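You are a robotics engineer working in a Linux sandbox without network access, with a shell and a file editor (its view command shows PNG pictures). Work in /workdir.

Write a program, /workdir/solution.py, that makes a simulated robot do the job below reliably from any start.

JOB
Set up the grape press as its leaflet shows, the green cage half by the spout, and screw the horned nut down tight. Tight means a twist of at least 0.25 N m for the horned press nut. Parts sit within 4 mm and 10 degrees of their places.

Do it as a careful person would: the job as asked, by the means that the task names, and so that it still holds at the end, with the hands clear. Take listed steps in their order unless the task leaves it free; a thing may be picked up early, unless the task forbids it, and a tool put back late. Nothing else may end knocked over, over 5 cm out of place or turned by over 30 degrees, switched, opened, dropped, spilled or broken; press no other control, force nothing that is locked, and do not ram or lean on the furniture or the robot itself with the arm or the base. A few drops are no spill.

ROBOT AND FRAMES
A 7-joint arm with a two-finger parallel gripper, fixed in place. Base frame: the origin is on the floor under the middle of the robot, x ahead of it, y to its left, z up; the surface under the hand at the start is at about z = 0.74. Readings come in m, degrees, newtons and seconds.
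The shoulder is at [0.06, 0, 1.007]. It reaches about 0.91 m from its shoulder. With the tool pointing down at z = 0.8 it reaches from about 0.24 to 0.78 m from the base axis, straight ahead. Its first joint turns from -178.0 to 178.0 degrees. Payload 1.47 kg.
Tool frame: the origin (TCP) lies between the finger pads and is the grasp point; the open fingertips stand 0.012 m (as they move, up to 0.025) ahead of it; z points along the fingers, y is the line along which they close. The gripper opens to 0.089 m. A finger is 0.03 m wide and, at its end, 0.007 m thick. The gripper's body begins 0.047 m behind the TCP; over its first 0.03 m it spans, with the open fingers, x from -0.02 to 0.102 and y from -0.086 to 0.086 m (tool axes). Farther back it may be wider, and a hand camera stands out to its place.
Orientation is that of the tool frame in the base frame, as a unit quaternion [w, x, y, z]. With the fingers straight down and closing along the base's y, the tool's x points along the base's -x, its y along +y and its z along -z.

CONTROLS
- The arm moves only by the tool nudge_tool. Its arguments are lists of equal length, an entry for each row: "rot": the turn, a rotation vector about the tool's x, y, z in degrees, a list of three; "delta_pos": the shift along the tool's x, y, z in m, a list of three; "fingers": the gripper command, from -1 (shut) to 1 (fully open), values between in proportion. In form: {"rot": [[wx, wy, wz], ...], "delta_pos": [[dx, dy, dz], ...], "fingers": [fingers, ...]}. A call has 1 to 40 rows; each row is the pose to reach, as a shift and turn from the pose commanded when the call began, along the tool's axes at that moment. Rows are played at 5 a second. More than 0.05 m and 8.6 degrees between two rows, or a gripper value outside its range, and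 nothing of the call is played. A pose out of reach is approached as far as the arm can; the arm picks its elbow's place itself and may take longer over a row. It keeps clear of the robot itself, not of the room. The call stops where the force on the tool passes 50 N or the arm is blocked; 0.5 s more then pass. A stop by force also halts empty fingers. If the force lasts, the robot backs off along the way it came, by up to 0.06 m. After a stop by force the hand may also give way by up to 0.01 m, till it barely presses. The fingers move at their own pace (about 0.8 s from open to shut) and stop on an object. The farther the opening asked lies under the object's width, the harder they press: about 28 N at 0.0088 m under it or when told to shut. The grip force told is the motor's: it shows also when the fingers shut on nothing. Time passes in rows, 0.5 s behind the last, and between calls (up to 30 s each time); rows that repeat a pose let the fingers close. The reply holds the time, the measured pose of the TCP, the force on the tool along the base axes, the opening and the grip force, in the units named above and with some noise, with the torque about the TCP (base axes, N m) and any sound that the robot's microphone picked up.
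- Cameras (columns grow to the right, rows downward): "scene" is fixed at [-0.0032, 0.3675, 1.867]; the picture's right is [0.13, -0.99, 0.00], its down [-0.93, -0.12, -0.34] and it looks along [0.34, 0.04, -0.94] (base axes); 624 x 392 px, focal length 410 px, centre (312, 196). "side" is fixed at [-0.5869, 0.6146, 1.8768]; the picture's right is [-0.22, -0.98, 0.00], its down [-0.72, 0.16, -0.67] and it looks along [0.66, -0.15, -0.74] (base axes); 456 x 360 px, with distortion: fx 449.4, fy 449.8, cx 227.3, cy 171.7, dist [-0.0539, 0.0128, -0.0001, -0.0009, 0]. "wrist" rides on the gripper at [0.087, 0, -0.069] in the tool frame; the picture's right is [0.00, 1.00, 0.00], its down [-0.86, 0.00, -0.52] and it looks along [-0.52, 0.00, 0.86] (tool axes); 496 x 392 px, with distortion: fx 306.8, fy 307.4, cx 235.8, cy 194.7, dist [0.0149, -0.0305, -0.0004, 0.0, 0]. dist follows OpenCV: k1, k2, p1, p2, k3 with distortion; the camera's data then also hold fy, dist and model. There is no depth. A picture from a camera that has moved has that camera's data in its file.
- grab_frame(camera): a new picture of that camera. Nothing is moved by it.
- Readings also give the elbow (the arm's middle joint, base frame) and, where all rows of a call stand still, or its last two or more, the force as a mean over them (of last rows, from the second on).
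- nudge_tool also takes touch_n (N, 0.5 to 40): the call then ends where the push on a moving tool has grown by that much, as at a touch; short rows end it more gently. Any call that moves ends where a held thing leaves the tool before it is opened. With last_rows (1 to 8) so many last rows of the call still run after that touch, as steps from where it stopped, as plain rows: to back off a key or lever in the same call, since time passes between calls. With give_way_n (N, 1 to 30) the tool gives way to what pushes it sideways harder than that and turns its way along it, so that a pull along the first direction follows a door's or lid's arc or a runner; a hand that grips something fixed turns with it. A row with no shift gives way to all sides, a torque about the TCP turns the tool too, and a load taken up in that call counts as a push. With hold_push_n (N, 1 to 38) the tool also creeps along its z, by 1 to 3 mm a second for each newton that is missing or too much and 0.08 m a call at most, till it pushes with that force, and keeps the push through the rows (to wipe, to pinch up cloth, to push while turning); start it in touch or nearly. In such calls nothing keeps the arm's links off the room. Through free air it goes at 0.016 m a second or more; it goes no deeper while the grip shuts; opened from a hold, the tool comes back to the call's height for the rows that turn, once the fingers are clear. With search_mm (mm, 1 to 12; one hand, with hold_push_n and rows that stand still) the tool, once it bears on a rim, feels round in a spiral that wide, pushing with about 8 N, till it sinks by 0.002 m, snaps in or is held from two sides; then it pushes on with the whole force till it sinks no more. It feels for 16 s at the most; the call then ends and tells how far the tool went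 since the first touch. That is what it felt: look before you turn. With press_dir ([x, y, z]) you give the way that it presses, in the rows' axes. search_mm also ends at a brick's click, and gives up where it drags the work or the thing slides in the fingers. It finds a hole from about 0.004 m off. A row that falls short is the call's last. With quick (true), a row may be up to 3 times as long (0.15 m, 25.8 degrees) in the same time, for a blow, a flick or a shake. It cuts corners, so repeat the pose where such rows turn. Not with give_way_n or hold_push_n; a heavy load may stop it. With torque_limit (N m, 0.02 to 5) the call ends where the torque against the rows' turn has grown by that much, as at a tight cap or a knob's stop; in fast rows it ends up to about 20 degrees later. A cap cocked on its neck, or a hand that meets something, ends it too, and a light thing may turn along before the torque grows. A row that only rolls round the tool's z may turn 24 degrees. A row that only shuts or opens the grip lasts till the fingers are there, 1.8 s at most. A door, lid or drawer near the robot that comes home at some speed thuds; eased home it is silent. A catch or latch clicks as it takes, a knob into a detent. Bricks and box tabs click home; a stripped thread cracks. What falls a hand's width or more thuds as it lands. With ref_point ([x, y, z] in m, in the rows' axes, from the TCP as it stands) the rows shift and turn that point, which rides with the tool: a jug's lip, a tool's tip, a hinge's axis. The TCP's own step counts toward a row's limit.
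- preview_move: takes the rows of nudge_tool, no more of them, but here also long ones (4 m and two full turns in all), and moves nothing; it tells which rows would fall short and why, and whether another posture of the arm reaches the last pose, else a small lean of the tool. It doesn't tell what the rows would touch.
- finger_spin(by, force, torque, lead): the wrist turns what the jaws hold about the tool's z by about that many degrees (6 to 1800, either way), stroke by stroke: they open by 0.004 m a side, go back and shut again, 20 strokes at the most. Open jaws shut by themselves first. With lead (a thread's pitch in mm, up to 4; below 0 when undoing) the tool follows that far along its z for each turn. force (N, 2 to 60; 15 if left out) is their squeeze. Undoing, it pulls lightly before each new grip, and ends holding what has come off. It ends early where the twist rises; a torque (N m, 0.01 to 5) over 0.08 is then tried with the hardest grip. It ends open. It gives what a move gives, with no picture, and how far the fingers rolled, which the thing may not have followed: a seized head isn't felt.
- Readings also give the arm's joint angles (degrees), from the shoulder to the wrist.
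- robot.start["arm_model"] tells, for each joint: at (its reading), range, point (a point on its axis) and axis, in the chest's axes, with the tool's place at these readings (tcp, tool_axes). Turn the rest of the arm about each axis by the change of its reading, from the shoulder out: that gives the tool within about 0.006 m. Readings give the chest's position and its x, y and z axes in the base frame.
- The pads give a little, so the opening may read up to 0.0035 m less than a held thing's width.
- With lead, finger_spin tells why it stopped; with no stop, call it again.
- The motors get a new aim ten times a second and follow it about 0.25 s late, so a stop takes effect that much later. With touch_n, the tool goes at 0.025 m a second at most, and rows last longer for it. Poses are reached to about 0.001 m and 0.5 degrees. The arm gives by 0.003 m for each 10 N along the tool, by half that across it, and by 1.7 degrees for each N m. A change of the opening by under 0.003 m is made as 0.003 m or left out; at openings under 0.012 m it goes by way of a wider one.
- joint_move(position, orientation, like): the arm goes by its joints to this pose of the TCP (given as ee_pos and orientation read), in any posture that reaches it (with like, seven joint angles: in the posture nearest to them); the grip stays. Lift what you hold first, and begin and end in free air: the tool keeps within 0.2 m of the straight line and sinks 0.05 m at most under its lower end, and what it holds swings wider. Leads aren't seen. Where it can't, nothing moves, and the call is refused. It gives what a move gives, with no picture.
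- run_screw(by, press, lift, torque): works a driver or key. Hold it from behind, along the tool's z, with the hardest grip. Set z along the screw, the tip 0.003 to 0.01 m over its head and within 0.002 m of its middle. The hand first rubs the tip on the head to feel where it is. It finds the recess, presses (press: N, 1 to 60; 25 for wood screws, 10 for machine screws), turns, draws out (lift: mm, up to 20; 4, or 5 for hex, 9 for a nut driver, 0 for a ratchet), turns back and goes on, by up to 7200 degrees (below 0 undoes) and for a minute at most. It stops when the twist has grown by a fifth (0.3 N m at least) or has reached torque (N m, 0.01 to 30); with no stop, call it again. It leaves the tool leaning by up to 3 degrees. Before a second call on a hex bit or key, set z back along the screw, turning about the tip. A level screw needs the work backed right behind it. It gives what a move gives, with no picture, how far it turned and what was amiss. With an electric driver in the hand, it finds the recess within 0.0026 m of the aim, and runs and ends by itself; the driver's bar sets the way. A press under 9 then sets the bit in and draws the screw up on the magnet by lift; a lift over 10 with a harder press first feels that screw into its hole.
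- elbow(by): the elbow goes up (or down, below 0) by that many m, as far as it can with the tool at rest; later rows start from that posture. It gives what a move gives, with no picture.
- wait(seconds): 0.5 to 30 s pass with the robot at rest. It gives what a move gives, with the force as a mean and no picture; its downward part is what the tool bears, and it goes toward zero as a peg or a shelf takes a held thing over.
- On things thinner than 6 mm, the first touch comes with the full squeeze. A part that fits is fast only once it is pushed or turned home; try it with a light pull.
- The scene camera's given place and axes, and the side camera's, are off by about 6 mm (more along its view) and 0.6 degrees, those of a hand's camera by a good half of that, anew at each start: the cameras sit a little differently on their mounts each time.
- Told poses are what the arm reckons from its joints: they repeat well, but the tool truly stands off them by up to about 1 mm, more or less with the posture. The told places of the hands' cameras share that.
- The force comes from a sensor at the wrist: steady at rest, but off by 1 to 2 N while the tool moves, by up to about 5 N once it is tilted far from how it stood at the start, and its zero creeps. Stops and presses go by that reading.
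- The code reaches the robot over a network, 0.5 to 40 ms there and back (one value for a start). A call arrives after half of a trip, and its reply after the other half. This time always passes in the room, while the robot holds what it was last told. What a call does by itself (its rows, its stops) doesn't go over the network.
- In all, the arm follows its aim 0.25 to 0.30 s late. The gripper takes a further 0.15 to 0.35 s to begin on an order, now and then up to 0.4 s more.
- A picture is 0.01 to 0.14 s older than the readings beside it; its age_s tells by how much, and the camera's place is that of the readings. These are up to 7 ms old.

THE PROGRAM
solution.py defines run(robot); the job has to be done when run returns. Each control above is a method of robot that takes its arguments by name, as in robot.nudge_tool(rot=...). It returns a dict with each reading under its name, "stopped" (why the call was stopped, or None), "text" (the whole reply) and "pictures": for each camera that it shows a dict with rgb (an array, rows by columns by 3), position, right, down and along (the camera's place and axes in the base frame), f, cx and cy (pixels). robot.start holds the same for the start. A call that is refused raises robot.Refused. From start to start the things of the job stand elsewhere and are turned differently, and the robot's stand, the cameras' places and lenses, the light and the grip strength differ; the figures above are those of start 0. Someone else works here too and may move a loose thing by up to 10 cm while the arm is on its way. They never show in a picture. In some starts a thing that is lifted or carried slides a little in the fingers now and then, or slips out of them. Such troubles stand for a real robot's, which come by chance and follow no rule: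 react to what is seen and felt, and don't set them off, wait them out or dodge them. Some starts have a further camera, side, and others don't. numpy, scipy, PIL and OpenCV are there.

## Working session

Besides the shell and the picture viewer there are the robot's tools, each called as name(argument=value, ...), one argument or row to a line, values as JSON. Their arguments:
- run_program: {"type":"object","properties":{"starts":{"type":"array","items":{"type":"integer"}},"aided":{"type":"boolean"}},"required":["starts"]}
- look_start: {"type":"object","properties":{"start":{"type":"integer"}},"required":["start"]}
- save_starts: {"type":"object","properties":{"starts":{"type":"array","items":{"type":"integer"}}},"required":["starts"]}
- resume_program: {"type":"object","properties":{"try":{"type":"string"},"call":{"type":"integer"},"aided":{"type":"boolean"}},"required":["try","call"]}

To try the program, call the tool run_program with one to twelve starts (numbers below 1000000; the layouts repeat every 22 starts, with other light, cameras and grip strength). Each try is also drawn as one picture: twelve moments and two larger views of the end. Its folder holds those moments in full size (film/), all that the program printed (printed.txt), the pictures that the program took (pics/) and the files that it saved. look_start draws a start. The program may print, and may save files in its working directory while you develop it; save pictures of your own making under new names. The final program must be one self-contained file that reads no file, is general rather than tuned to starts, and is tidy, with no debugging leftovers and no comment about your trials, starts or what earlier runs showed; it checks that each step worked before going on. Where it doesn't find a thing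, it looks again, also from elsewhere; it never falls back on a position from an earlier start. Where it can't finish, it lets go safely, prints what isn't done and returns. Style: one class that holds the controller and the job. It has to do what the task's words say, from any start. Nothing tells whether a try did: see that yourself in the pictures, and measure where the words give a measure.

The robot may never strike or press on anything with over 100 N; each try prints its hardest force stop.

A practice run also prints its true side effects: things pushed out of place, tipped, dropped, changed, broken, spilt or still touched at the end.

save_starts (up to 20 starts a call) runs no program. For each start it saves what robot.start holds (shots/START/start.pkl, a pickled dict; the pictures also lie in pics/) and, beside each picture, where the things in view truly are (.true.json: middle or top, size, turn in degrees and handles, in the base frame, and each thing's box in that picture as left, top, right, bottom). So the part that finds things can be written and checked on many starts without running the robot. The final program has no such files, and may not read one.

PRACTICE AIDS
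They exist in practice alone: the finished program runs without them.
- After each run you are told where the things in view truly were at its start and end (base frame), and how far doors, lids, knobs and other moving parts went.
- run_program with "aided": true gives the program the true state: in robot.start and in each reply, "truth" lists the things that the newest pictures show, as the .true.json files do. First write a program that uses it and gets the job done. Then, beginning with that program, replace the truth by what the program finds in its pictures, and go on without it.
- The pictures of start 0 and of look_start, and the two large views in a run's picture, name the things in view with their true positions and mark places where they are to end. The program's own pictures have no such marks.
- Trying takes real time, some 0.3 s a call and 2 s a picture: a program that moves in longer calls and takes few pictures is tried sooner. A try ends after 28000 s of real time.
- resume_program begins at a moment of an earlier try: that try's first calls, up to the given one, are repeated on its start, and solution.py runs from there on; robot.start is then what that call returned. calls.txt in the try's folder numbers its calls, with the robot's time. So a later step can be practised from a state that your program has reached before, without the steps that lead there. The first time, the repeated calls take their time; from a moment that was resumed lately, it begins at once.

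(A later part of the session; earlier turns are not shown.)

run_program(
  starts=[98,105,106,107,108,109,110,111,112,113],
)

```text
start 98: the program ran to its end; ended at 1770 s after 900 calls; force stops 0; side effects: none; picture: runs/055_start98/film.png
truly, at the start (base frame, m): black-banded cage half middle [0.22, 0.726, 0.781], turned -48.0 degrees; green-banded cage half middle [0.152, 0.614, 0.781], turned -40.0 degrees; half-moon board middle [0.538, 0.379, 0.756], turned -60.0 degrees; half-moon board middle [0.689, 0.221, 0.756], turned -28.0 degrees; press block middle [0.406, 0.291, 0.752], turned 37.0 degrees; press block middle [0.47, 0.252, 0.752], turned 48.0 degrees; press block middle [0.495, 0.207, 0.752], turned 49.0 degrees; press block middle [0.553, 0.188, 0.752], turned 48.0 degrees; press block middle [0.591, 0.151, 0.752], turned 44.0 degrees; press block middle [0.638, 0.06, 0.752], turned 40.0 degrees; spindle sleeve middle [0.361, 0.324, 0.77], turned -69.0 degrees; red pressure plate middle [0.111, 0.503, 0.75], turned -42.0 degrees; brass thrust ring middle [0.174, 0.44, 0.744], turned -74.0 degrees; cage pin middle [0.428, 0.144, 0.779], turned -45.0 degrees; cage pin middle [0.459, 0.114, 0.779], turned -45.0 degrees; brass spout strainer middle [0.495, 0.078, 0.775], turned 45.0 degrees
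truly, at the end (base frame, m): black-banded cage half middle [0.401, 0.472, 0.817], turned 135.0 degrees; green-banded cage half middle [0.349, 0.419, 0.817], turned -45.0 degrees; half-moon board middle [0.4, 0.47, 0.792], turned -45.0 degrees; half-moon board middle [0.351, 0.42, 0.792], turned 134.0 degrees; press block middle [0.395, 0.426, 0.802], turned 40.0 degrees; press block middle [0.355, 0.465, 0.802], turned -131.0 degrees; press block middle [0.394, 0.465, 0.826], turned 133.0 degrees; press block middle [0.356, 0.427, 0.826], turned 133.0 degrees; press block middle [0.357, 0.466, 0.85], turned 42.0 degrees; press block middle [0.393, 0.427, 0.85], turned 43.0 degrees; spindle sleeve middle [0.375, 0.446, 0.806], turned -160.0 degrees; red pressure plate middle [0.375, 0.446, 0.871], turned -48.0 degrees; brass thrust ring middle [0.376, 0.446, 0.886], turned -169.0 degrees; cage pin middle [0.443, 0.377, 0.833], turned -180.0 degrees; cage pin middle [0.307, 0.514, 0.833], turned -135.0 degrees; brass spout strainer middle [0.291, 0.362, 0.795], turned -45.0 degrees
The press is set up and tight.

start 105: the program ran to its end; ended at 1771 s after 890 calls; force stops 0; side effects: none; picture: runs/055_start105/film.png
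truly, at the start (base frame, m): black-banded cage half middle [0.275, 0.651, 0.781], turned -44.0 degrees; green-banded cage half middle [0.127, 0.605, 0.781], turned -39.0 degrees; half-moon board middle [0.551, 0.384, 0.756], turned -37.0 degrees; half-moon board middle [0.773, 0.315, 0.756], turned -35.0 degrees; press block middle [0.419, 0.254, 0.752], turned 45.0 degrees; press block middle [0.483, 0.25, 0.752], turned 43.0 degrees; press block middle [0.506, 0.209, 0.752], turned 46.0 degrees; press block middle [0.559, 0.174, 0.752], turned 56.0 degrees; press block middle [0.66, 0.193, 0.752], turned 35.0 degrees; press block middle [0.712, 0.17, 0.752], turned 39.0 degrees; spindle sleeve middle [0.301, 0.265, 0.77], turned -29.0 degrees; red pressure plate middle [0.081, 0.479, 0.75], turned -27.0 degrees; brass thrust ring middle [0.2, 0.327, 0.744], turned -48.0 degrees; cage pin middle [0.428, 0.144, 0.779], turned -45.0 degrees; cage pin middle [0.459, 0.114, 0.779], turned -45.0 degrees; brass spout strainer middle [0.495, 0.078, 0.775], turned 45.0 degrees
truly, at the end (base frame, m): black-banded cage half middle [0.401, 0.472, 0.817], turned 135.0 degrees; green-banded cage half middle [0.349, 0.419, 0.817], turned -45.0 degrees; half-moon board middle [0.399, 0.47, 0.792], turned -45.0 degrees; half-moon board middle [0.352, 0.42, 0.792], turned 135.0 degrees; press block middle [0.396, 0.425, 0.802], turned -139.0 degrees; press block middle [0.394, 0.465, 0.826], turned -43.0 degrees; press block middle [0.357, 0.425, 0.826], turned -44.0 degrees; press block middle [0.356, 0.464, 0.802], turned -139.0 degrees; press block middle [0.394, 0.425, 0.85], turned -132.0 degrees; press block middle [0.355, 0.462, 0.85], turned -132.0 degrees; spindle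 sleeve middle [0.374, 0.446, 0.806], turned 31.0 degrees; red pressure plate middle [0.376, 0.444, 0.872], turned 138.0 degrees; brass thrust ring middle [0.375, 0.445, 0.886], turned -17.0 degrees; cage pin middle [0.443, 0.377, 0.833], turned -180.0 degrees; cage pin middle [0.306, 0.514, 0.833], turned 59.0 degrees; brass spout strainer middle [0.291, 0.361, 0.795], turned -45.0 degrees
The press is set up and tight.

start 106: the program ran to its end; ended at 1651 s after 868 calls; force stops 0; side effects: none; picture: runs/055_start106/film.png
truly, at the start (base frame, m): black-banded cage half middle [0.235, 0.694, 0.781], turned -54.0 degrees; green-banded cage half middle [0.172, 0.556, 0.781], turned -48.0 degrees; half-moon board middle [0.535, 0.398, 0.756], turned -61.0 degrees; half-moon board middle [0.7, 0.236, 0.756], turned -44.0 degrees; press block middle [0.359, 0.267, 0.752], turned 47.0 degrees; press block middle [0.485, 0.259, 0.752], turned 51.0 degrees; press block middle [0.508, 0.203, 0.752], turned 51.0 degrees; press block middle [0.576, 0.19, 0.752], turned 48.0 degrees; press block middle [0.58, 0.124, 0.752], turned 41.0 degrees; press block middle [0.581, 0.048, 0.752], turned 58.0 degrees; spindle sleeve middle [0.25, 0.247, 0.77], turned -50.0 degrees; red pressure plate middle [0.058, 0.469, 0.75], turned -42.0 degrees; brass thrust ring middle [0.135, 0.416, 0.744], turned -34.0 degrees; cage pin middle [0.428, 0.144, 0.779], turned -45.0 degrees; cage pin middle [0.459, 0.114, 0.779], turned -45.0 degrees; brass spout strainer middle [0.495, 0.078, 0.775], turned 45.0 degrees
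truly, at the end (base frame, m): black-banded cage half middle [0.401, 0.472, 0.817], turned 135.0 degrees; green-banded cage half middle [0.349, 0.42, 0.817], turned -45.0 degrees; half-moon board middle [0.4, 0.47, 0.792], turned -44.0 degrees; half-moon board middle [0.351, 0.421, 0.792], turned 134.0 degrees; press block middle [0.395, 0.425, 0.802], turned 40.0 degrees; press block middle [0.356, 0.465, 0.802], turned 50.0 degrees; press block middle [0.394, 0.464, 0.826], turned 136.0 degrees; press block middle [0.357, 0.425, 0.826], turned 136.0 degrees; press block middle [0.356, 0.463, 0.85], turned 47.0 degrees; press block middle [0.395, 0.425, 0.85], turned 47.0 degrees; spindle sleeve middle [0.374, 0.446, 0.806], turned 55.0 degrees; red pressure plate middle [0.376, 0.444, 0.872], turned 137.0 degrees; brass thrust ring middle [0.375, 0.445, 0.886], turned -34.0 degrees; cage pin middle [0.443, 0.378, 0.833], turned -179.0 degrees; cage pin middle [0.306, 0.514, 0.833], turned 45.0 degrees; brass spout strainer middle [0.291, 0.362, 0.795], turned -45.0 degrees
The press is set up and tight.

start 107: the program ran to its end; ended at 1605 s after 834 calls; force stops 0; side effects: none; picture: runs/055_start107/film.png
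truly, at the start (base frame, m): black-banded cage half middle [0.223, 0.734, 0.781], turned -36.0 degrees; green-banded cage half middle [0.126, 0.627, 0.781], turned -43.0 degrees; half-moon board middle [0.53, 0.39, 0.756], turned -42.0 degrees; half-moon board middle [0.754, 0.277, 0.756], turned -43.0 degrees; press block middle [0.429, 0.297, 0.752], turned 40.0 degrees; press block middle [0.495, 0.27, 0.752], turned 57.0 degrees; press block middle [0.55, 0.242, 0.752], turned 37.0 degrees; press block middle [0.549, 0.163, 0.752], turned 40.0 degrees; press block middle [0.627, 0.176, 0.752], turned 45.0 degrees; press block middle [0.686, 0.106, 0.752], turned 79.0 degrees; spindle sleeve middle [0.349, 0.233, 0.77], turned -11.0 degrees; red pressure plate middle [0.128, 0.487, 0.75], turned -46.0 degrees; brass thrust ring middle [0.22, 0.41, 0.744], turned -49.0 degrees; cage pin middle [0.428, 0.144, 0.779], turned -45.0 degrees; cage pin middle [0.459, 0.114, 0.779], turned -45.0 degrees; brass spout strainer middle [0.495, 0.078, 0.775], turned 45.0 degrees
truly, at the end (base frame, m): black-banded cage half middle [0.401, 0.472, 0.817], turned 135.0 degrees; green-banded cage half middle [0.349, 0.419, 0.817], turned -45.0 degrees; half-moon board middle [0.4, 0.47, 0.792], turned -44.0 degrees; half-moon board middle [0.35, 0.421, 0.792], turned 135.0 degrees; press block middle [0.395, 0.425, 0.802], turned 40.0 degrees; press block middle [0.356, 0.466, 0.802], turned 49.0 degrees; press block middle [0.396, 0.465, 0.826], turned 132.0 degrees; press block middle [0.357, 0.427, 0.826], turned -47.0 degrees; press block middle [0.359, 0.467, 0.85], turned 41.0 degrees; press block middle [0.393, 0.426, 0.85], turned 42.0 degrees; spindle sleeve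 middle [0.374, 0.446, 0.806], turned 79.0 degrees; red pressure plate middle [0.374, 0.447, 0.871], turned -49.0 degrees; brass thrust ring middle [0.375, 0.446, 0.886], turned -160.0 degrees; cage pin middle [0.443, 0.377, 0.833], turned -179.0 degrees; cage pin middle [0.307, 0.513, 0.833], turned 75.0 degrees; brass spout strainer middle [0.291, 0.362, 0.796], turned -45.0 degrees
The press is set up and tight.

start 108: the program ran to its end; ended at 1592 s after 843 calls; force stops 0; side effects: none; picture: runs/055_start108/film.png
truly, at the start (base frame, m): black-banded cage half middle [0.284, 0.734, 0.781], turned -51.0 degrees; green-banded cage half middle [0.174, 0.573, 0.781], turned -42.0 degrees; half-moon board middle [0.531, 0.387, 0.756], turned -52.0 degrees; half-moon board middle [0.66, 0.254, 0.756], turned -48.0 degrees; press block middle [0.327, 0.283, 0.752], turned 48.0 degrees; press block middle [0.475, 0.239, 0.752], turned 37.0 degrees; press block middle [0.51, 0.194, 0.752], turned 53.0 degrees; press block middle [0.57, 0.178, 0.752], turned 45.0 degrees; press block middle [0.612, 0.142, 0.752], turned 38.0 degrees; press block middle [0.703, 0.152, 0.752], turned 47.0 degrees; spindle sleeve middle [0.381, 0.209, 0.77], turned -40.0 degrees; red pressure plate middle [0.098, 0.472, 0.75], turned -18.0 degrees; brass thrust ring middle [0.159, 0.351, 0.744], turned -53.0 degrees; cage pin middle [0.428, 0.144, 0.779], turned -45.0 degrees; cage pin middle [0.459, 0.114, 0.779], turned -45.0 degrees; brass spout strainer middle [0.495, 0.078, 0.775], turned 45.0 degrees
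truly, at the end (base frame, m): black-banded cage half middle [0.401, 0.472, 0.817], turned 135.0 degrees; green-banded cage half middle [0.348, 0.42, 0.817], turned -45.0 degrees; half-moon board middle [0.401, 0.469, 0.792], turned -45.0 degrees; half-moon board middle [0.35, 0.422, 0.792], turned 135.0 degrees; press block middle [0.393, 0.425, 0.802], turned 49.0 degrees; press block middle [0.394, 0.465, 0.826], turned -46.0 degrees; press block middle [0.355, 0.464, 0.802], turned -132.0 degrees; press block middle [0.356, 0.427, 0.826], turned 135.0 degrees; press block middle [0.356, 0.466, 0.85], turned 44.0 degrees; press block middle [0.394, 0.426, 0.85], turned 45.0 degrees; spindle sleeve middle [0.376, 0.446, 0.806], turned 50.0 degrees; red pressure plate middle [0.375, 0.446, 0.871], turned -46.0 degrees; brass thrust ring middle [0.375, 0.446, 0.886], turned 3.0 degrees; cage pin middle [0.443, 0.377, 0.833], turned 180.0 degrees; cage pin middle [0.307, 0.514, 0.833], turned 75.0 degrees; brass spout strainer middle [0.291, 0.361, 0.795], turned 135.0 degrees
The press is set up and tight.

start 109: the program ran to its end; ended at 1238 s after 576 calls; force stops 0; side effects: none; picture: runs/055_start109/film.png
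truly, at the start (base frame, m): black-banded cage half middle [0.288, 0.754, 0.781], turned -56.0 degrees; green-banded cage half middle [0.196, 0.634, 0.781], turned -53.0 degrees; half-moon board middle [0.586, 0.372, 0.756], turned -51.0 degrees; half-moon board middle [0.724, 0.206, 0.756], turned -37.0 degrees; press block middle [0.428, 0.285, 0.752], turned 49.0 degrees; press block middle [0.467, 0.24, 0.752], turned 26.0 degrees; press block middle [0.533, 0.214, 0.752], turned 40.0 degrees; press block middle [0.551, 0.151, 0.752], turned 47.0 degrees; press block middle [0.619, 0.14, 0.752], turned 46.0 degrees; press block middle [0.599, 0.039, 0.752], turned 36.0 degrees; spindle sleeve middle [0.342, 0.3, 0.77], turned -63.0 degrees; red pressure plate middle [0.129, 0.491, 0.75], turned -30.0 degrees; brass thrust ring middle [0.192, 0.374, 0.744], turned -62.0 degrees; cage pin middle [0.428, 0.144, 0.779], turned -45.0 degrees; cage pin middle [0.459, 0.114, 0.779], turned -45.0 degrees; brass spout strainer middle [0.495, 0.078, 0.775], turned 45.0 degrees
truly, at the end (base frame, m): black-banded cage half middle [0.288, 0.754, 0.781], turned -56.0 degrees; green-banded cage half middle [0.196, 0.634, 0.781], turned -53.0 degrees; half-moon board middle [0.586, 0.372, 0.756], turned -51.0 degrees; half-moon board middle [0.724, 0.206, 0.756], turned -37.0 degrees; press block middle [0.428, 0.285, 0.752], turned 49.0 degrees; press block middle [0.467, 0.24, 0.752], turned 26.0 degrees; press block middle [0.533, 0.214, 0.752], turned 40.0 degrees; press block middle [0.551, 0.151, 0.752], turned 47.0 degrees; press block middle [0.619, 0.14, 0.752], turned 46.0 degrees; press block middle [0.599, 0.039, 0.752], turned 36.0 degrees; spindle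 sleeve middle [0.368, 0.285, 0.752], turned 17.0 degrees; red pressure plate middle [0.129, 0.491, 0.75], turned -30.0 degrees; brass thrust ring middle [0.192, 0.374, 0.744], turned -62.0 degrees; cage pin middle [0.428, 0.144, 0.779], turned -45.0 degrees; cage pin middle [0.459, 0.114, 0.779], turned -45.0 degrees; brass spout strainer middle [0.292, 0.363, 0.795], turned 135.0 degrees
gave up 1: too many tries

start 110: the program ran to its end; ended at 1567 s after 824 calls; force stops 0; side effects: none; picture: runs/055_start110/film.png
truly, at the start (base frame, m): black-banded cage half middle [0.285, 0.693, 0.781], turned -76.0 degrees; green-banded cage half middle [0.151, 0.603, 0.781], turned -45.0 degrees; half-moon board middle [0.539, 0.393, 0.756], turned -65.0 degrees; half-moon board middle [0.719, 0.216, 0.756], turned -58.0 degrees; press block middle [0.436, 0.305, 0.752], turned 73.0 degrees; press block middle [0.489, 0.25, 0.752], turned 43.0 degrees; press block middle [0.544, 0.226, 0.752], turned 39.0 degrees; press block middle [0.564, 0.179, 0.752], turned 48.0 degrees; press block middle [0.606, 0.136, 0.752], turned 39.0 degrees; press block middle [0.666, 0.088, 0.752], turned 68.0 degrees; spindle sleeve middle [0.263, 0.254, 0.77], turned -52.0 degrees; red pressure plate middle [0.11, 0.519, 0.75], turned -48.0 degrees; brass thrust ring middle [0.198, 0.416, 0.744], turned -34.0 degrees; cage pin middle [0.428, 0.144, 0.779], turned -45.0 degrees; cage pin middle [0.459, 0.114, 0.779], turned -45.0 degrees; brass spout strainer middle [0.495, 0.078, 0.775], turned 45.0 degrees
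truly, at the end (base frame, m): black-banded cage half middle [0.401, 0.471, 0.817], turned 135.0 degrees; green-banded cage half middle [0.349, 0.419, 0.817], turned -45.0 degrees; half-moon board middle [0.4, 0.47, 0.792], turned -45.0 degrees; half-moon board middle [0.351, 0.421, 0.792], turned 135.0 degrees; press block middle [0.395, 0.424, 0.802], turned -140.0 degrees; press block middle [0.357, 0.467, 0.802], turned 48.0 degrees; press block middle [0.396, 0.464, 0.826], turned -48.0 degrees; press block middle [0.356, 0.427, 0.826], turned 133.0 degrees; press block middle [0.357, 0.466, 0.85], turned 42.0 degrees; press block middle [0.394, 0.427, 0.85], turned 43.0 degrees; spindle sleeve middle [0.375, 0.446, 0.806], turned -61.0 degrees; red pressure plate middle [0.375, 0.447, 0.871], turned -49.0 degrees; brass thrust ring middle [0.375, 0.446, 0.886], turned 156.0 degrees; cage pin middle [0.443, 0.376, 0.833], turned -180.0 degrees; cage pin middle [0.306, 0.513, 0.833], turned 59.0 degrees; brass spout strainer middle [0.292, 0.362, 0.795], turned 135.0 degrees
The press is set up and tight.

start 111: the program ran to its end; ended at 1554 s after 817 calls; force stops 0; side effects: none; picture: runs/055_start111/film.png
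truly, at the start (base frame, m): black-banded cage half middle [0.27, 0.638, 0.781], turned -44.0 degrees; green-banded cage half middle [0.151, 0.603, 0.781], turned -45.0 degrees; half-moon board middle [0.552, 0.379, 0.756], turned -10.0 degrees; half-moon board middle [0.704, 0.241, 0.756], turned -37.0 degrees; press block middle [0.414, 0.315, 0.752], turned 40.0 degrees; press block middle [0.463, 0.272, 0.752], turned 36.0 degrees; press block middle [0.51, 0.207, 0.752], turned 37.0 degrees; press block middle [0.587, 0.201, 0.752], turned 55.0 degrees; press block middle [0.626, 0.161, 0.752], turned 38.0 degrees; press block middle [0.635, 0.048, 0.752], turned 47.0 degrees; spindle sleeve middle [0.335, 0.222, 0.77], turned -33.0 degrees; red pressure plate middle [0.115, 0.5, 0.75], turned -65.0 degrees; brass thrust ring middle [0.227, 0.448, 0.744], turned -74.0 degrees; cage pin middle [0.428, 0.144, 0.779], turned -45.0 degrees; cage pin middle [0.459, 0.114, 0.779], turned -45.0 degrees; brass spout strainer middle [0.495, 0.078, 0.775], turned 45.0 degrees
truly, at the end (base frame, m): black-banded cage half middle [0.401, 0.471, 0.817], turned 135.0 degrees; green-banded cage half middle [0.348, 0.42, 0.817], turned -45.0 degrees; half-moon board middle [0.4, 0.471, 0.792], turned -45.0 degrees; half-moon board middle [0.35, 0.421, 0.792], turned 135.0 degrees; press block middle [0.395, 0.425, 0.85], turned 53.0 degrees; press block middle [0.395, 0.425, 0.802], turned 41.0 degrees; press block middle [0.355, 0.465, 0.802], turned 50.0 degrees; press block middle [0.393, 0.465, 0.826], turned 137.0 degrees; press block middle [0.357, 0.425, 0.826], turned -43.0 degrees; press block middle [0.354, 0.462, 0.85], turned 47.0 degrees; spindle sleeve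 middle [0.375, 0.447, 0.806], turned 42.0 degrees; red pressure plate middle [0.374, 0.445, 0.872], turned 138.0 degrees; brass thrust ring middle [0.374, 0.445, 0.886], turned 138.0 degrees; cage pin middle [0.443, 0.378, 0.833], turned 180.0 degrees; cage pin middle [0.306, 0.513, 0.833], turned 60.0 degrees; brass spout strainer middle [0.291, 0.362, 0.795], turned 135.0 degrees
The press is set up and tight.

start 112: the program ran to its end; ended at 1565 s after 825 calls; force stops 0; side effects: none; picture: runs/055_start112/film.png
truly, at the start (base frame, m): black-banded cage half middle [0.309, 0.763, 0.781], turned -73.0 degrees; green-banded cage half middle [0.157, 0.641, 0.781], turned -56.0 degrees; half-moon board middle [0.535, 0.421, 0.756], turned -38.0 degrees; half-moon board middle [0.697, 0.213, 0.756], turned -56.0 degrees; press block middle [0.424, 0.3, 0.752], turned 59.0 degrees; press block middle [0.477, 0.244, 0.752], turned 43.0 degrees; press block middle [0.552, 0.235, 0.752], turned 49.0 degrees; press block middle [0.572, 0.179, 0.752], turned 51.0 degrees; press block middle [0.592, 0.124, 0.752], turned 55.0 degrees; press block middle [0.616, 0.04, 0.752], turned 39.0 degrees; spindle sleeve middle [0.295, 0.22, 0.77], turned -67.0 degrees; red pressure plate middle [0.113, 0.505, 0.75], turned -54.0 degrees; brass thrust ring middle [0.222, 0.399, 0.744], turned -75.0 degrees; cage pin middle [0.428, 0.144, 0.779], turned -45.0 degrees; cage pin middle [0.459, 0.114, 0.779], turned -45.0 degrees; brass spout strainer middle [0.495, 0.078, 0.775], turned 45.0 degrees
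truly, at the end (base frame, m): black-banded cage half middle [0.401, 0.472, 0.817], turned 135.0 degrees; green-banded cage half middle [0.349, 0.419, 0.817], turned -45.0 degrees; half-moon board middle [0.399, 0.471, 0.792], turned -45.0 degrees; half-moon board middle [0.351, 0.42, 0.792], turned 135.0 degrees; press block middle [0.395, 0.426, 0.802], turned -139.0 degrees; press block middle [0.355, 0.465, 0.802], turned 50.0 degrees; press block middle [0.394, 0.464, 0.826], turned 136.0 degrees; press block middle [0.357, 0.425, 0.826], turned 136.0 degrees; press block middle [0.355, 0.463, 0.85], turned 47.0 degrees; press block middle [0.396, 0.426, 0.85], turned 47.0 degrees; spindle sleeve middle [0.375, 0.446, 0.806], turned 8.0 degrees; red pressure plate middle [0.376, 0.445, 0.872], turned 137.0 degrees; brass thrust ring middle [0.375, 0.444, 0.886], turned 165.0 degrees; cage pin middle [0.443, 0.377, 0.833], turned 180.0 degrees; cage pin middle [0.307, 0.514, 0.833], turned -45.0 degrees; brass spout strainer middle [0.291, 0.361, 0.795], turned -45.0 degrees
The press is set up and tight.

start 113: the program ran to its end; ended at 1594 s after 840 calls; force stops 0; side effects: none; picture: runs/055_start113/film.png
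truly, at the start (base frame, m): black-banded cage half middle [0.216, 0.715, 0.781], turned -34.0 degrees; green-banded cage half middle [0.178, 0.548, 0.781], turned -52.0 degrees; half-moon board middle [0.534, 0.42, 0.756], turned -60.0 degrees; half-moon board middle [0.713, 0.317, 0.756], turned -25.0 degrees; press block middle [0.432, 0.317, 0.752], turned 50.0 degrees; press block middle [0.443, 0.252, 0.752], turned 33.0 degrees; press block middle [0.537, 0.258, 0.752], turned 38.0 degrees; press block middle [0.549, 0.171, 0.752], turned 34.0 degrees; press block middle [0.584, 0.122, 0.752], turned 43.0 degrees; press block middle [0.637, 0.067, 0.752], turned 46.0 degrees; spindle sleeve middle [0.348, 0.214, 0.77], turned -61.0 degrees; red pressure plate middle [0.096, 0.461, 0.75], turned -54.0 degrees; brass thrust ring middle [0.227, 0.316, 0.744], turned -51.0 degrees; cage pin middle [0.428, 0.144, 0.779], turned -45.0 degrees; cage pin middle [0.459, 0.114, 0.779], turned -45.0 degrees; brass spout strainer middle [0.495, 0.078, 0.775], turned 45.0 degrees
truly, at the end (base frame, m): black-banded cage half middle [0.401, 0.472, 0.817], turned 135.0 degrees; green-banded cage half middle [0.348, 0.42, 0.817], turned -45.0 degrees; half-moon board middle [0.4, 0.47, 0.792], turned -44.0 degrees; half-moon board middle [0.35, 0.42, 0.792], turned 135.0 degrees; press block middle [0.356, 0.466, 0.802], turned -130.0 degrees; press block middle [0.394, 0.426, 0.802], turned 40.0 degrees; press block middle [0.393, 0.463, 0.826], turned 134.0 degrees; press block middle [0.356, 0.424, 0.826], turned -46.0 degrees; press block middle [0.356, 0.465, 0.85], turned 44.0 degrees; press block middle [0.393, 0.425, 0.849], turned 43.0 degrees; spindle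 sleeve middle [0.375, 0.446, 0.806], turned -46.0 degrees; red pressure plate middle [0.374, 0.445, 0.871], turned 133.0 degrees; brass thrust ring middle [0.375, 0.445, 0.886], turned -40.0 degrees; cage pin middle [0.443, 0.378, 0.833], turned 179.0 degrees; cage pin middle [0.306, 0.513, 0.833], turned 60.0 degrees; brass spout strainer middle [0.292, 0.363, 0.795], turned 135.0 degrees
The press is set up and tight.
```

```bash
cd /workdir && python3 sm.py 055
```

```text
055_start98 last step 17 
  s1 staged:sleeve 
  s5 slide4/2 
  s10 slide4/4 catch1 @396 p79 put: hand did not get to its place (stopped in row 4: force on too slide17/4 now black[-125 -307 0|-4] todo 7;
055_start105 last step 17 
  s3 staged:board 
  s8 @329 p64 grasp: fingers closed to 0 mm on block now block[-109 400 0|170] todo 9;
055_start106 last step 17 
  s2 @111 p26 grasp: fingers closed to 0 mm on board now board[-47 201 0|162] todo 15; 
  s3 slide6/3 
  s12 slide7/0
055_start107 last step 17 
  s15 where 1 board [0 0 35|-179] -> [0 0 35|-148]; @525 p102 fit_in: a seated part does not show in its place now todo 1;
055_start108 last step 17 
  s0 @42 p20 fit_in: strainer did not stay as it was put check strays strainer[117 0 36|0 1 -0]; now todo 16;
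055_start109 last step 1 
  s1 @73 p21 carry: sleeve slipped out of fingers now sleeve[104 84 12|64 83 -0] todo 16; staged:sleeve @198 p52 grasp: sleeve is not where it was now sleeve[104 84 15|63 86 -0] todo 16; staged:sleeve @251 p65 grasp: sleeve is not where it was now todo 16; staged:sleeve @304 p78 grasp: sleeve is not where it was now todo 16; staged:sleeve @357 p92 grasp: sleeve does not lie in fingers as it should check strays sleeve[99 85 13|64 84 -0]; now todo 16; staged:sleeve @417 p105 grasp: sleeve is not where it was check strays sleeve[100 84 12|64 90 0]; now sleeve[100 84 12|64 90 0] todo 16; staged:sleeve @470 p118 grasp: sleeve is not where it was check strays sleeve[99 85 13|64 85 -0]; now sleeve[99 85 13|64 85 -0] todo 16; staged:sleeve @523 p131 grasp: sleeve is not where it was check strays sleeve[100 85 12|64 90 0]; now sleeve[100 85 12|64 90 0] todo 16; GAVE UP 1;
055_start110 last step 17 
  s13 catch1
055_start111 last step 17
055_start112 last step 17 
  s7 slide17/3
055_start113 last step 17
```

```bash
cd /workdir && awk '/=== step 1 /{f=1} f' runs/055_start109/log.txt | cut -c1-260 | head -150
```

```text
=== step 1 after call 73
> fit_in sleeve on the spindle
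> plan sleeve on the spindle
  plan sleeve [126.8 79.5 0.0|134.9 0.0 0.0] lean 28 app None pads [ 0.  0. 50.] [-90.  28.] tcp 62.3 open 38 cost 3.4 seat [0.0 0.0 36.2|-45.0 0.0 0.0]
  (plan took 4.6s cpu)
> grasp 
  pic 20
  refit sleeve 0.48 n97 [-0.12  0.17  0.    0.    0.    0.  ] -> [126.8 79.3 0.0|134.9 0.0 0.0]
  83 nudge4 t178.1 [134.6 86.9 62.4|45.0 27.9 179.8] F[-0.2, 0.0, 0.2] w23.9 
  pic 21
  grasp sleeve 0.38 n68 [ 0.06  1.91  0.18 -0.06 -0.    0.  ]
> lift
> put sleeve on the spindle 
  way 41 125,77,21 105,67,82 82,53,86 64,39,79 52,30,115 37,23,161 18,11,214 0,0,214
  LOST 88 [120.9 83.8 132.6|77.9 29.8 -172.4] time_s: 183.7 ee_pos: [0.3483, 0.3007, 0.8716] orientation: [-0.179, 0.839, -0.475, -0.195] contact_force: [0.2, 0.2, 0.1] moment: [-0.01, 0.04, 0.0] gripper_width: 0.0 grip_force: 20.0 joint angles: [38.9, -5.2, -
! carry: the sleeve slipped out of the fingers
! put: the sleeve slipped out of the fingers
! fit_in: the sleeve slipped out of the fingers
=== step r after call 88
> recover
> let_go
  pic 22
  pic 23
  pic 24
  pic 25
  pic 26
  pic 27
  pic 28
  pic 29
  relocate 8 green [-43.4 -254.2 0.0|-8.1 0.0 0.0] -> [-43.6 -254.1 0.3|-8.4 0.0 0.0] 0.55 n1395
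  (relocate took 5.5s cpu)
  relocate 8 black [-192.6 -272.1 0.0|-11.3 0.0 0.0] -> [-192.5 -272.4 -0.1|-11.1 0.0 0.0] 0.47 n654
  (relocate took 4.3s cpu)
  hunt sleeve 0.50 (0.47; next 0.28) at [104.3 83.5 13.6|63.8 84.7 0.0] pics 29 centre [113.  71.]
  pic 30
  pic 31
  pic 32
  pic 33
  hunt sleeve 0.46 (0.45; next 0.27) at [104.3 84.3 13.4|63.3 83.8 -0.0] pics 33 centre [117. 110.]
> survey 
  pic 34
  pic 35
  pic 36
  pic 37
  pic 38
  pic 39
  pic 40
  pic 41
  relocate 20 green [-43.6 -254.1 0.0|-8.4 0.0 0.0] -> [-43.5 -254.1 0.2|-8.2 0.0 0.0] 0.54 n3477
  (relocate took 12.8s cpu)
  relocate 20 black [-192.5 -272.4 0.0|-11.1 0.0 0.0] -> [-192.6 -271.9 0.1|-11.3 0.0 0.0] 0.51 n2270
  (relocate took 10.0s cpu)
  pic 42
  pic 43
  pic 44
  pic 45
  pic 46
  pic 47
  relocate 26 green [-43.5 -254.1 0.0|-8.2 0.0 0.0] -> [-43.5 -254.1 0.2|-8.2 0.0 0.0] 0.54 n3820
  (relocate took 14.6s cpu)
  relocate 26 black [-192.6 -271.9 0.0|-11.3 0.0 0.0] -> [-192.6 -271.8 0.2|-11.4 0.0 0.0] 0.50 n3139
  (relocate took 13.9s cpu)
  hunt sleeve 0.52 (0.49; next 0.23) at [103.4 83.4 15.9|62.9 87.6 -0.0] pics 47 centre [113.  71.]
  hunt sleeve 0.12 (0.50; next 0.01) at [269.9 -278.4 6.2|-90.2 89.4 -0.0] pics 47 centre [ 120. -330.]
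  hunt sleeve -0.04 (0.15; next -0.13) at [44.6 -358.7 -0.6|-162.2 3.4 0.0] pics 47 centre [ -70. -330.]
  hunt sleeve 0.02 (0.20; next -0.04) at [-160.4 -116.1 8.6|-89.8 89.1 0.0] pics 47 centre [ -90. -170.]
  hunt sleeve 0.47 (0.43; next 0.24) at [105.5 82.9 10.8|62.9 88.1 0.0] pics 47 centre [130. -90.]
  hunt sleeve 0.52 (0.46; next 0.31) at [104.6 83.6 12.7|64.0 83.1 -0.0] pics 47 centre [140. 110.]
  hunt sleeve 0.45 (0.45; next 0.03) at [103.1 83.4 16.7|62.6 87.8 0.0] pics 47 centre [-20. 190.]
  hunt sleeve 0.12 (0.31; next 0.05) at [-10.7 411.5 16.1|-0.4 78.1 -0.0] pics 47 centre [-50. 350.]
  hunt sleeve 0.14 (0.38; next 0.01) at [114.8 423.4 24.5|-9.0 89.7 -0.0] pics 47 centre [130. 330.]
  pic 48
  pic 49
  pic 50
  pic 51
  hunt sleeve 0.49 (0.46; next 0.30) at [104.7 84.0 12.9|64.1 83.9 -0.0] pics 51 centre [118. 110.]
    press [0.0 0.0 0.0|-0.0 0.0 0.0] 
    leaflet [0.0 0.0 0.0|-0.0 0.0 0.0] 
    green [-43.5 -254.1 0.0|-8.2 0.0 0.0] 
    black [-192.6 -271.8 0.0|-11.4 0.0 0.0] 
    board [-43.6 420.6 0.0|-171.9 0.0 0.0] 
    board [-62.4 197.3 0.0|173.6 0.0 0.0] 
    block [129.1 445.6 0.0|171.3 0.0 0.0] 
    block [84.2 332.6 0.0|-177.9 0.0 0.0] 
    block [76.3 151.5 0.0|-176.4 0.0 0.0] 
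    block [51.8 275.7 0.0|175.4 0.0 0.0] 
    block [79.7 210.1 0.0|161.3 0.0 0.0] 
    block [43.5 387.7 0.0|-178.5 0.0 0.0] 
    rack [175.1 299.2 0.0|-90.1 0.0 0.0] 
    plate [142.0 -206.2 0.0|-74.6 0.0 0.0] 
    nut [182.9 -397.2 0.0|-59.3 0.0 0.0] 
    pin [174.8 294.2 0.0|134.9 0.0 0.0] 
    pin [175.2 251.4 0.0|134.9 0.0 0.0] 
    ring [179.7 -78.3 0.0|134.9 0.0 0.0] 
    strainer [116.7 -0.7 36.2|179.7 0.6 -0.4] strainer in the spout
    sleeve [104.7 84.0 12.9|64.1 83.9 -0.0] 
  missing []
  (survey took 149.3s cpu)
# now sleeve[104.7 84.0 12.9|64.1 83.9 -0.0] todo 16
  (recover took 180.6s cpu)
=== step 1 after call 198
> fit_in sleeve on the spindle
> plan sleeve on the spindle
  plan sleeve [104.7 84.0 12.9|64.1 83.9 -0.0] lean 24 app None pads [ 0.  0. 30.] [  0. -60.] tcp 27.5 open 38 cost -1.0 seat [150.0 90.0 0.0|-120.0 0.0 0.0]
  (plan took 25.7s cpu)
> grasp 
  pic 52
  refit sleeve 0.19 n92 [-1.52 -0.72 -0.    0.    0.   -0.5 ] -> [106.3 83.4 12.9|63.6 83.9 -0.0]
! grasp: the sleeve is not where it was
! fit_in: the sleeve is not where it was
=== step r after call 204
> recover
> let_go
  pic 53
  pic 54
  pic 55
  pic 56
  pic 57
  pic 58
  pic 59
  pic 60
  relocate 8 green [-43.5 -254.1 0.0|-8.2 0.0 0.0] -> [-43.8 -254.0 0.5|-8.4 0.0 0.0] 0.53 n1375
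  (relocate took 4.8s cpu)
  relocate 8 black [-192.6 -271.8 0.0|-11.4 0.0 0.0] -> [-192.4 -272.3 -0.2|-11.2 0.0 0.0] 0.46 n640
  (relocate took 3.9s cpu)
  relocate 8 sleeve [104.7 84.0 12.9|64.1 83.9 -0.0] -> [104.8 83.7 13.0|64.4 83.9 -0.0] 0.47 n597
  hunt sleeve 0.52 (0.46; next 0.36) at [105.4 83.0 11.6|64.4 85.6 -0.0] pics 60 centre [118. 111.]
  pic 61
  pic 62
  pic 63
  pic 64
  hunt sleeve 0.52 (0.49; next 0.28) at [104.2 84.0 15.0|63.4 86.2 -0.0] pics 64 centre [118. 110.]
# now sleeve[104.2 84.0 15.0|63.4 86.2 -0.0] todo 16
  (recover took 29.0s cpu)
=== step 1 after call 251
> fit_in sleeve on the spindle
> plan sleeve on the spindle
  plan sleeve [104.2 84.0 15.0|63.4 86.2 -0.0] lean 26 app None pads [ 0.  0. 30.] [  0. -60.] tcp 29.5 open 38 cost -1.0 seat [150.0 90.0 0.0|-120.0 0.0 0.0]
  (plan took 28.2s cpu)
> grasp 
  pic 65
  refit sleeve 0.17 n91 [-0.43  0.41  0.    0.    0.   -0.18] -> [104.2 83.4 15.0|63.2 86.2 0.0]
! grasp: the sleeve is not where it was
! fit_in: the sleeve is not where it was
=== step r after call 257
> recover
> let_go
  pic 66
  pic 67
  pic 68
```

```bash
cd /workdir && python3 mos.py v/m.jpg 3 0.6 055_start109/20 055_start109/21 055_start109/52 055_start109/65 055_start109/53 055_start109/54 055_start109/92 055_start109/91 055_start109/30; cat mos.py
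```

```text
"""mos.py out cols scale file..."""
import sys,cv2,numpy as np
out,cols,sc=sys.argv[1],int(sys.argv[2]),float(sys.argv[3])
ims=[]
for f in sys.argv[4:]:
    box=None
    if ':' in f: f,b=f.split(':'); box=[int(x) for x in b.split(',')]
    r,p=f.split('/'); im=cv2.imread(f'/workdir/runs/{r}/p{int(p):03d}.jpg')
    if box: im=im[box[1]:box[3],box[0]:box[2]]
    im=cv2.resize(im,None,fx=sc,fy=sc,interpolation=cv2.INTER_AREA); cv2.putText(im,f,(4,14),0,0.45,(0,255,255),1); ims.append(im)
while len(ims)%cols: ims.append(ims[0]*0)
cv2.imwrite(out,np.vstack([np.hstack(ims[k:k+cols]) for k in range(0,len(ims),cols)]))
```

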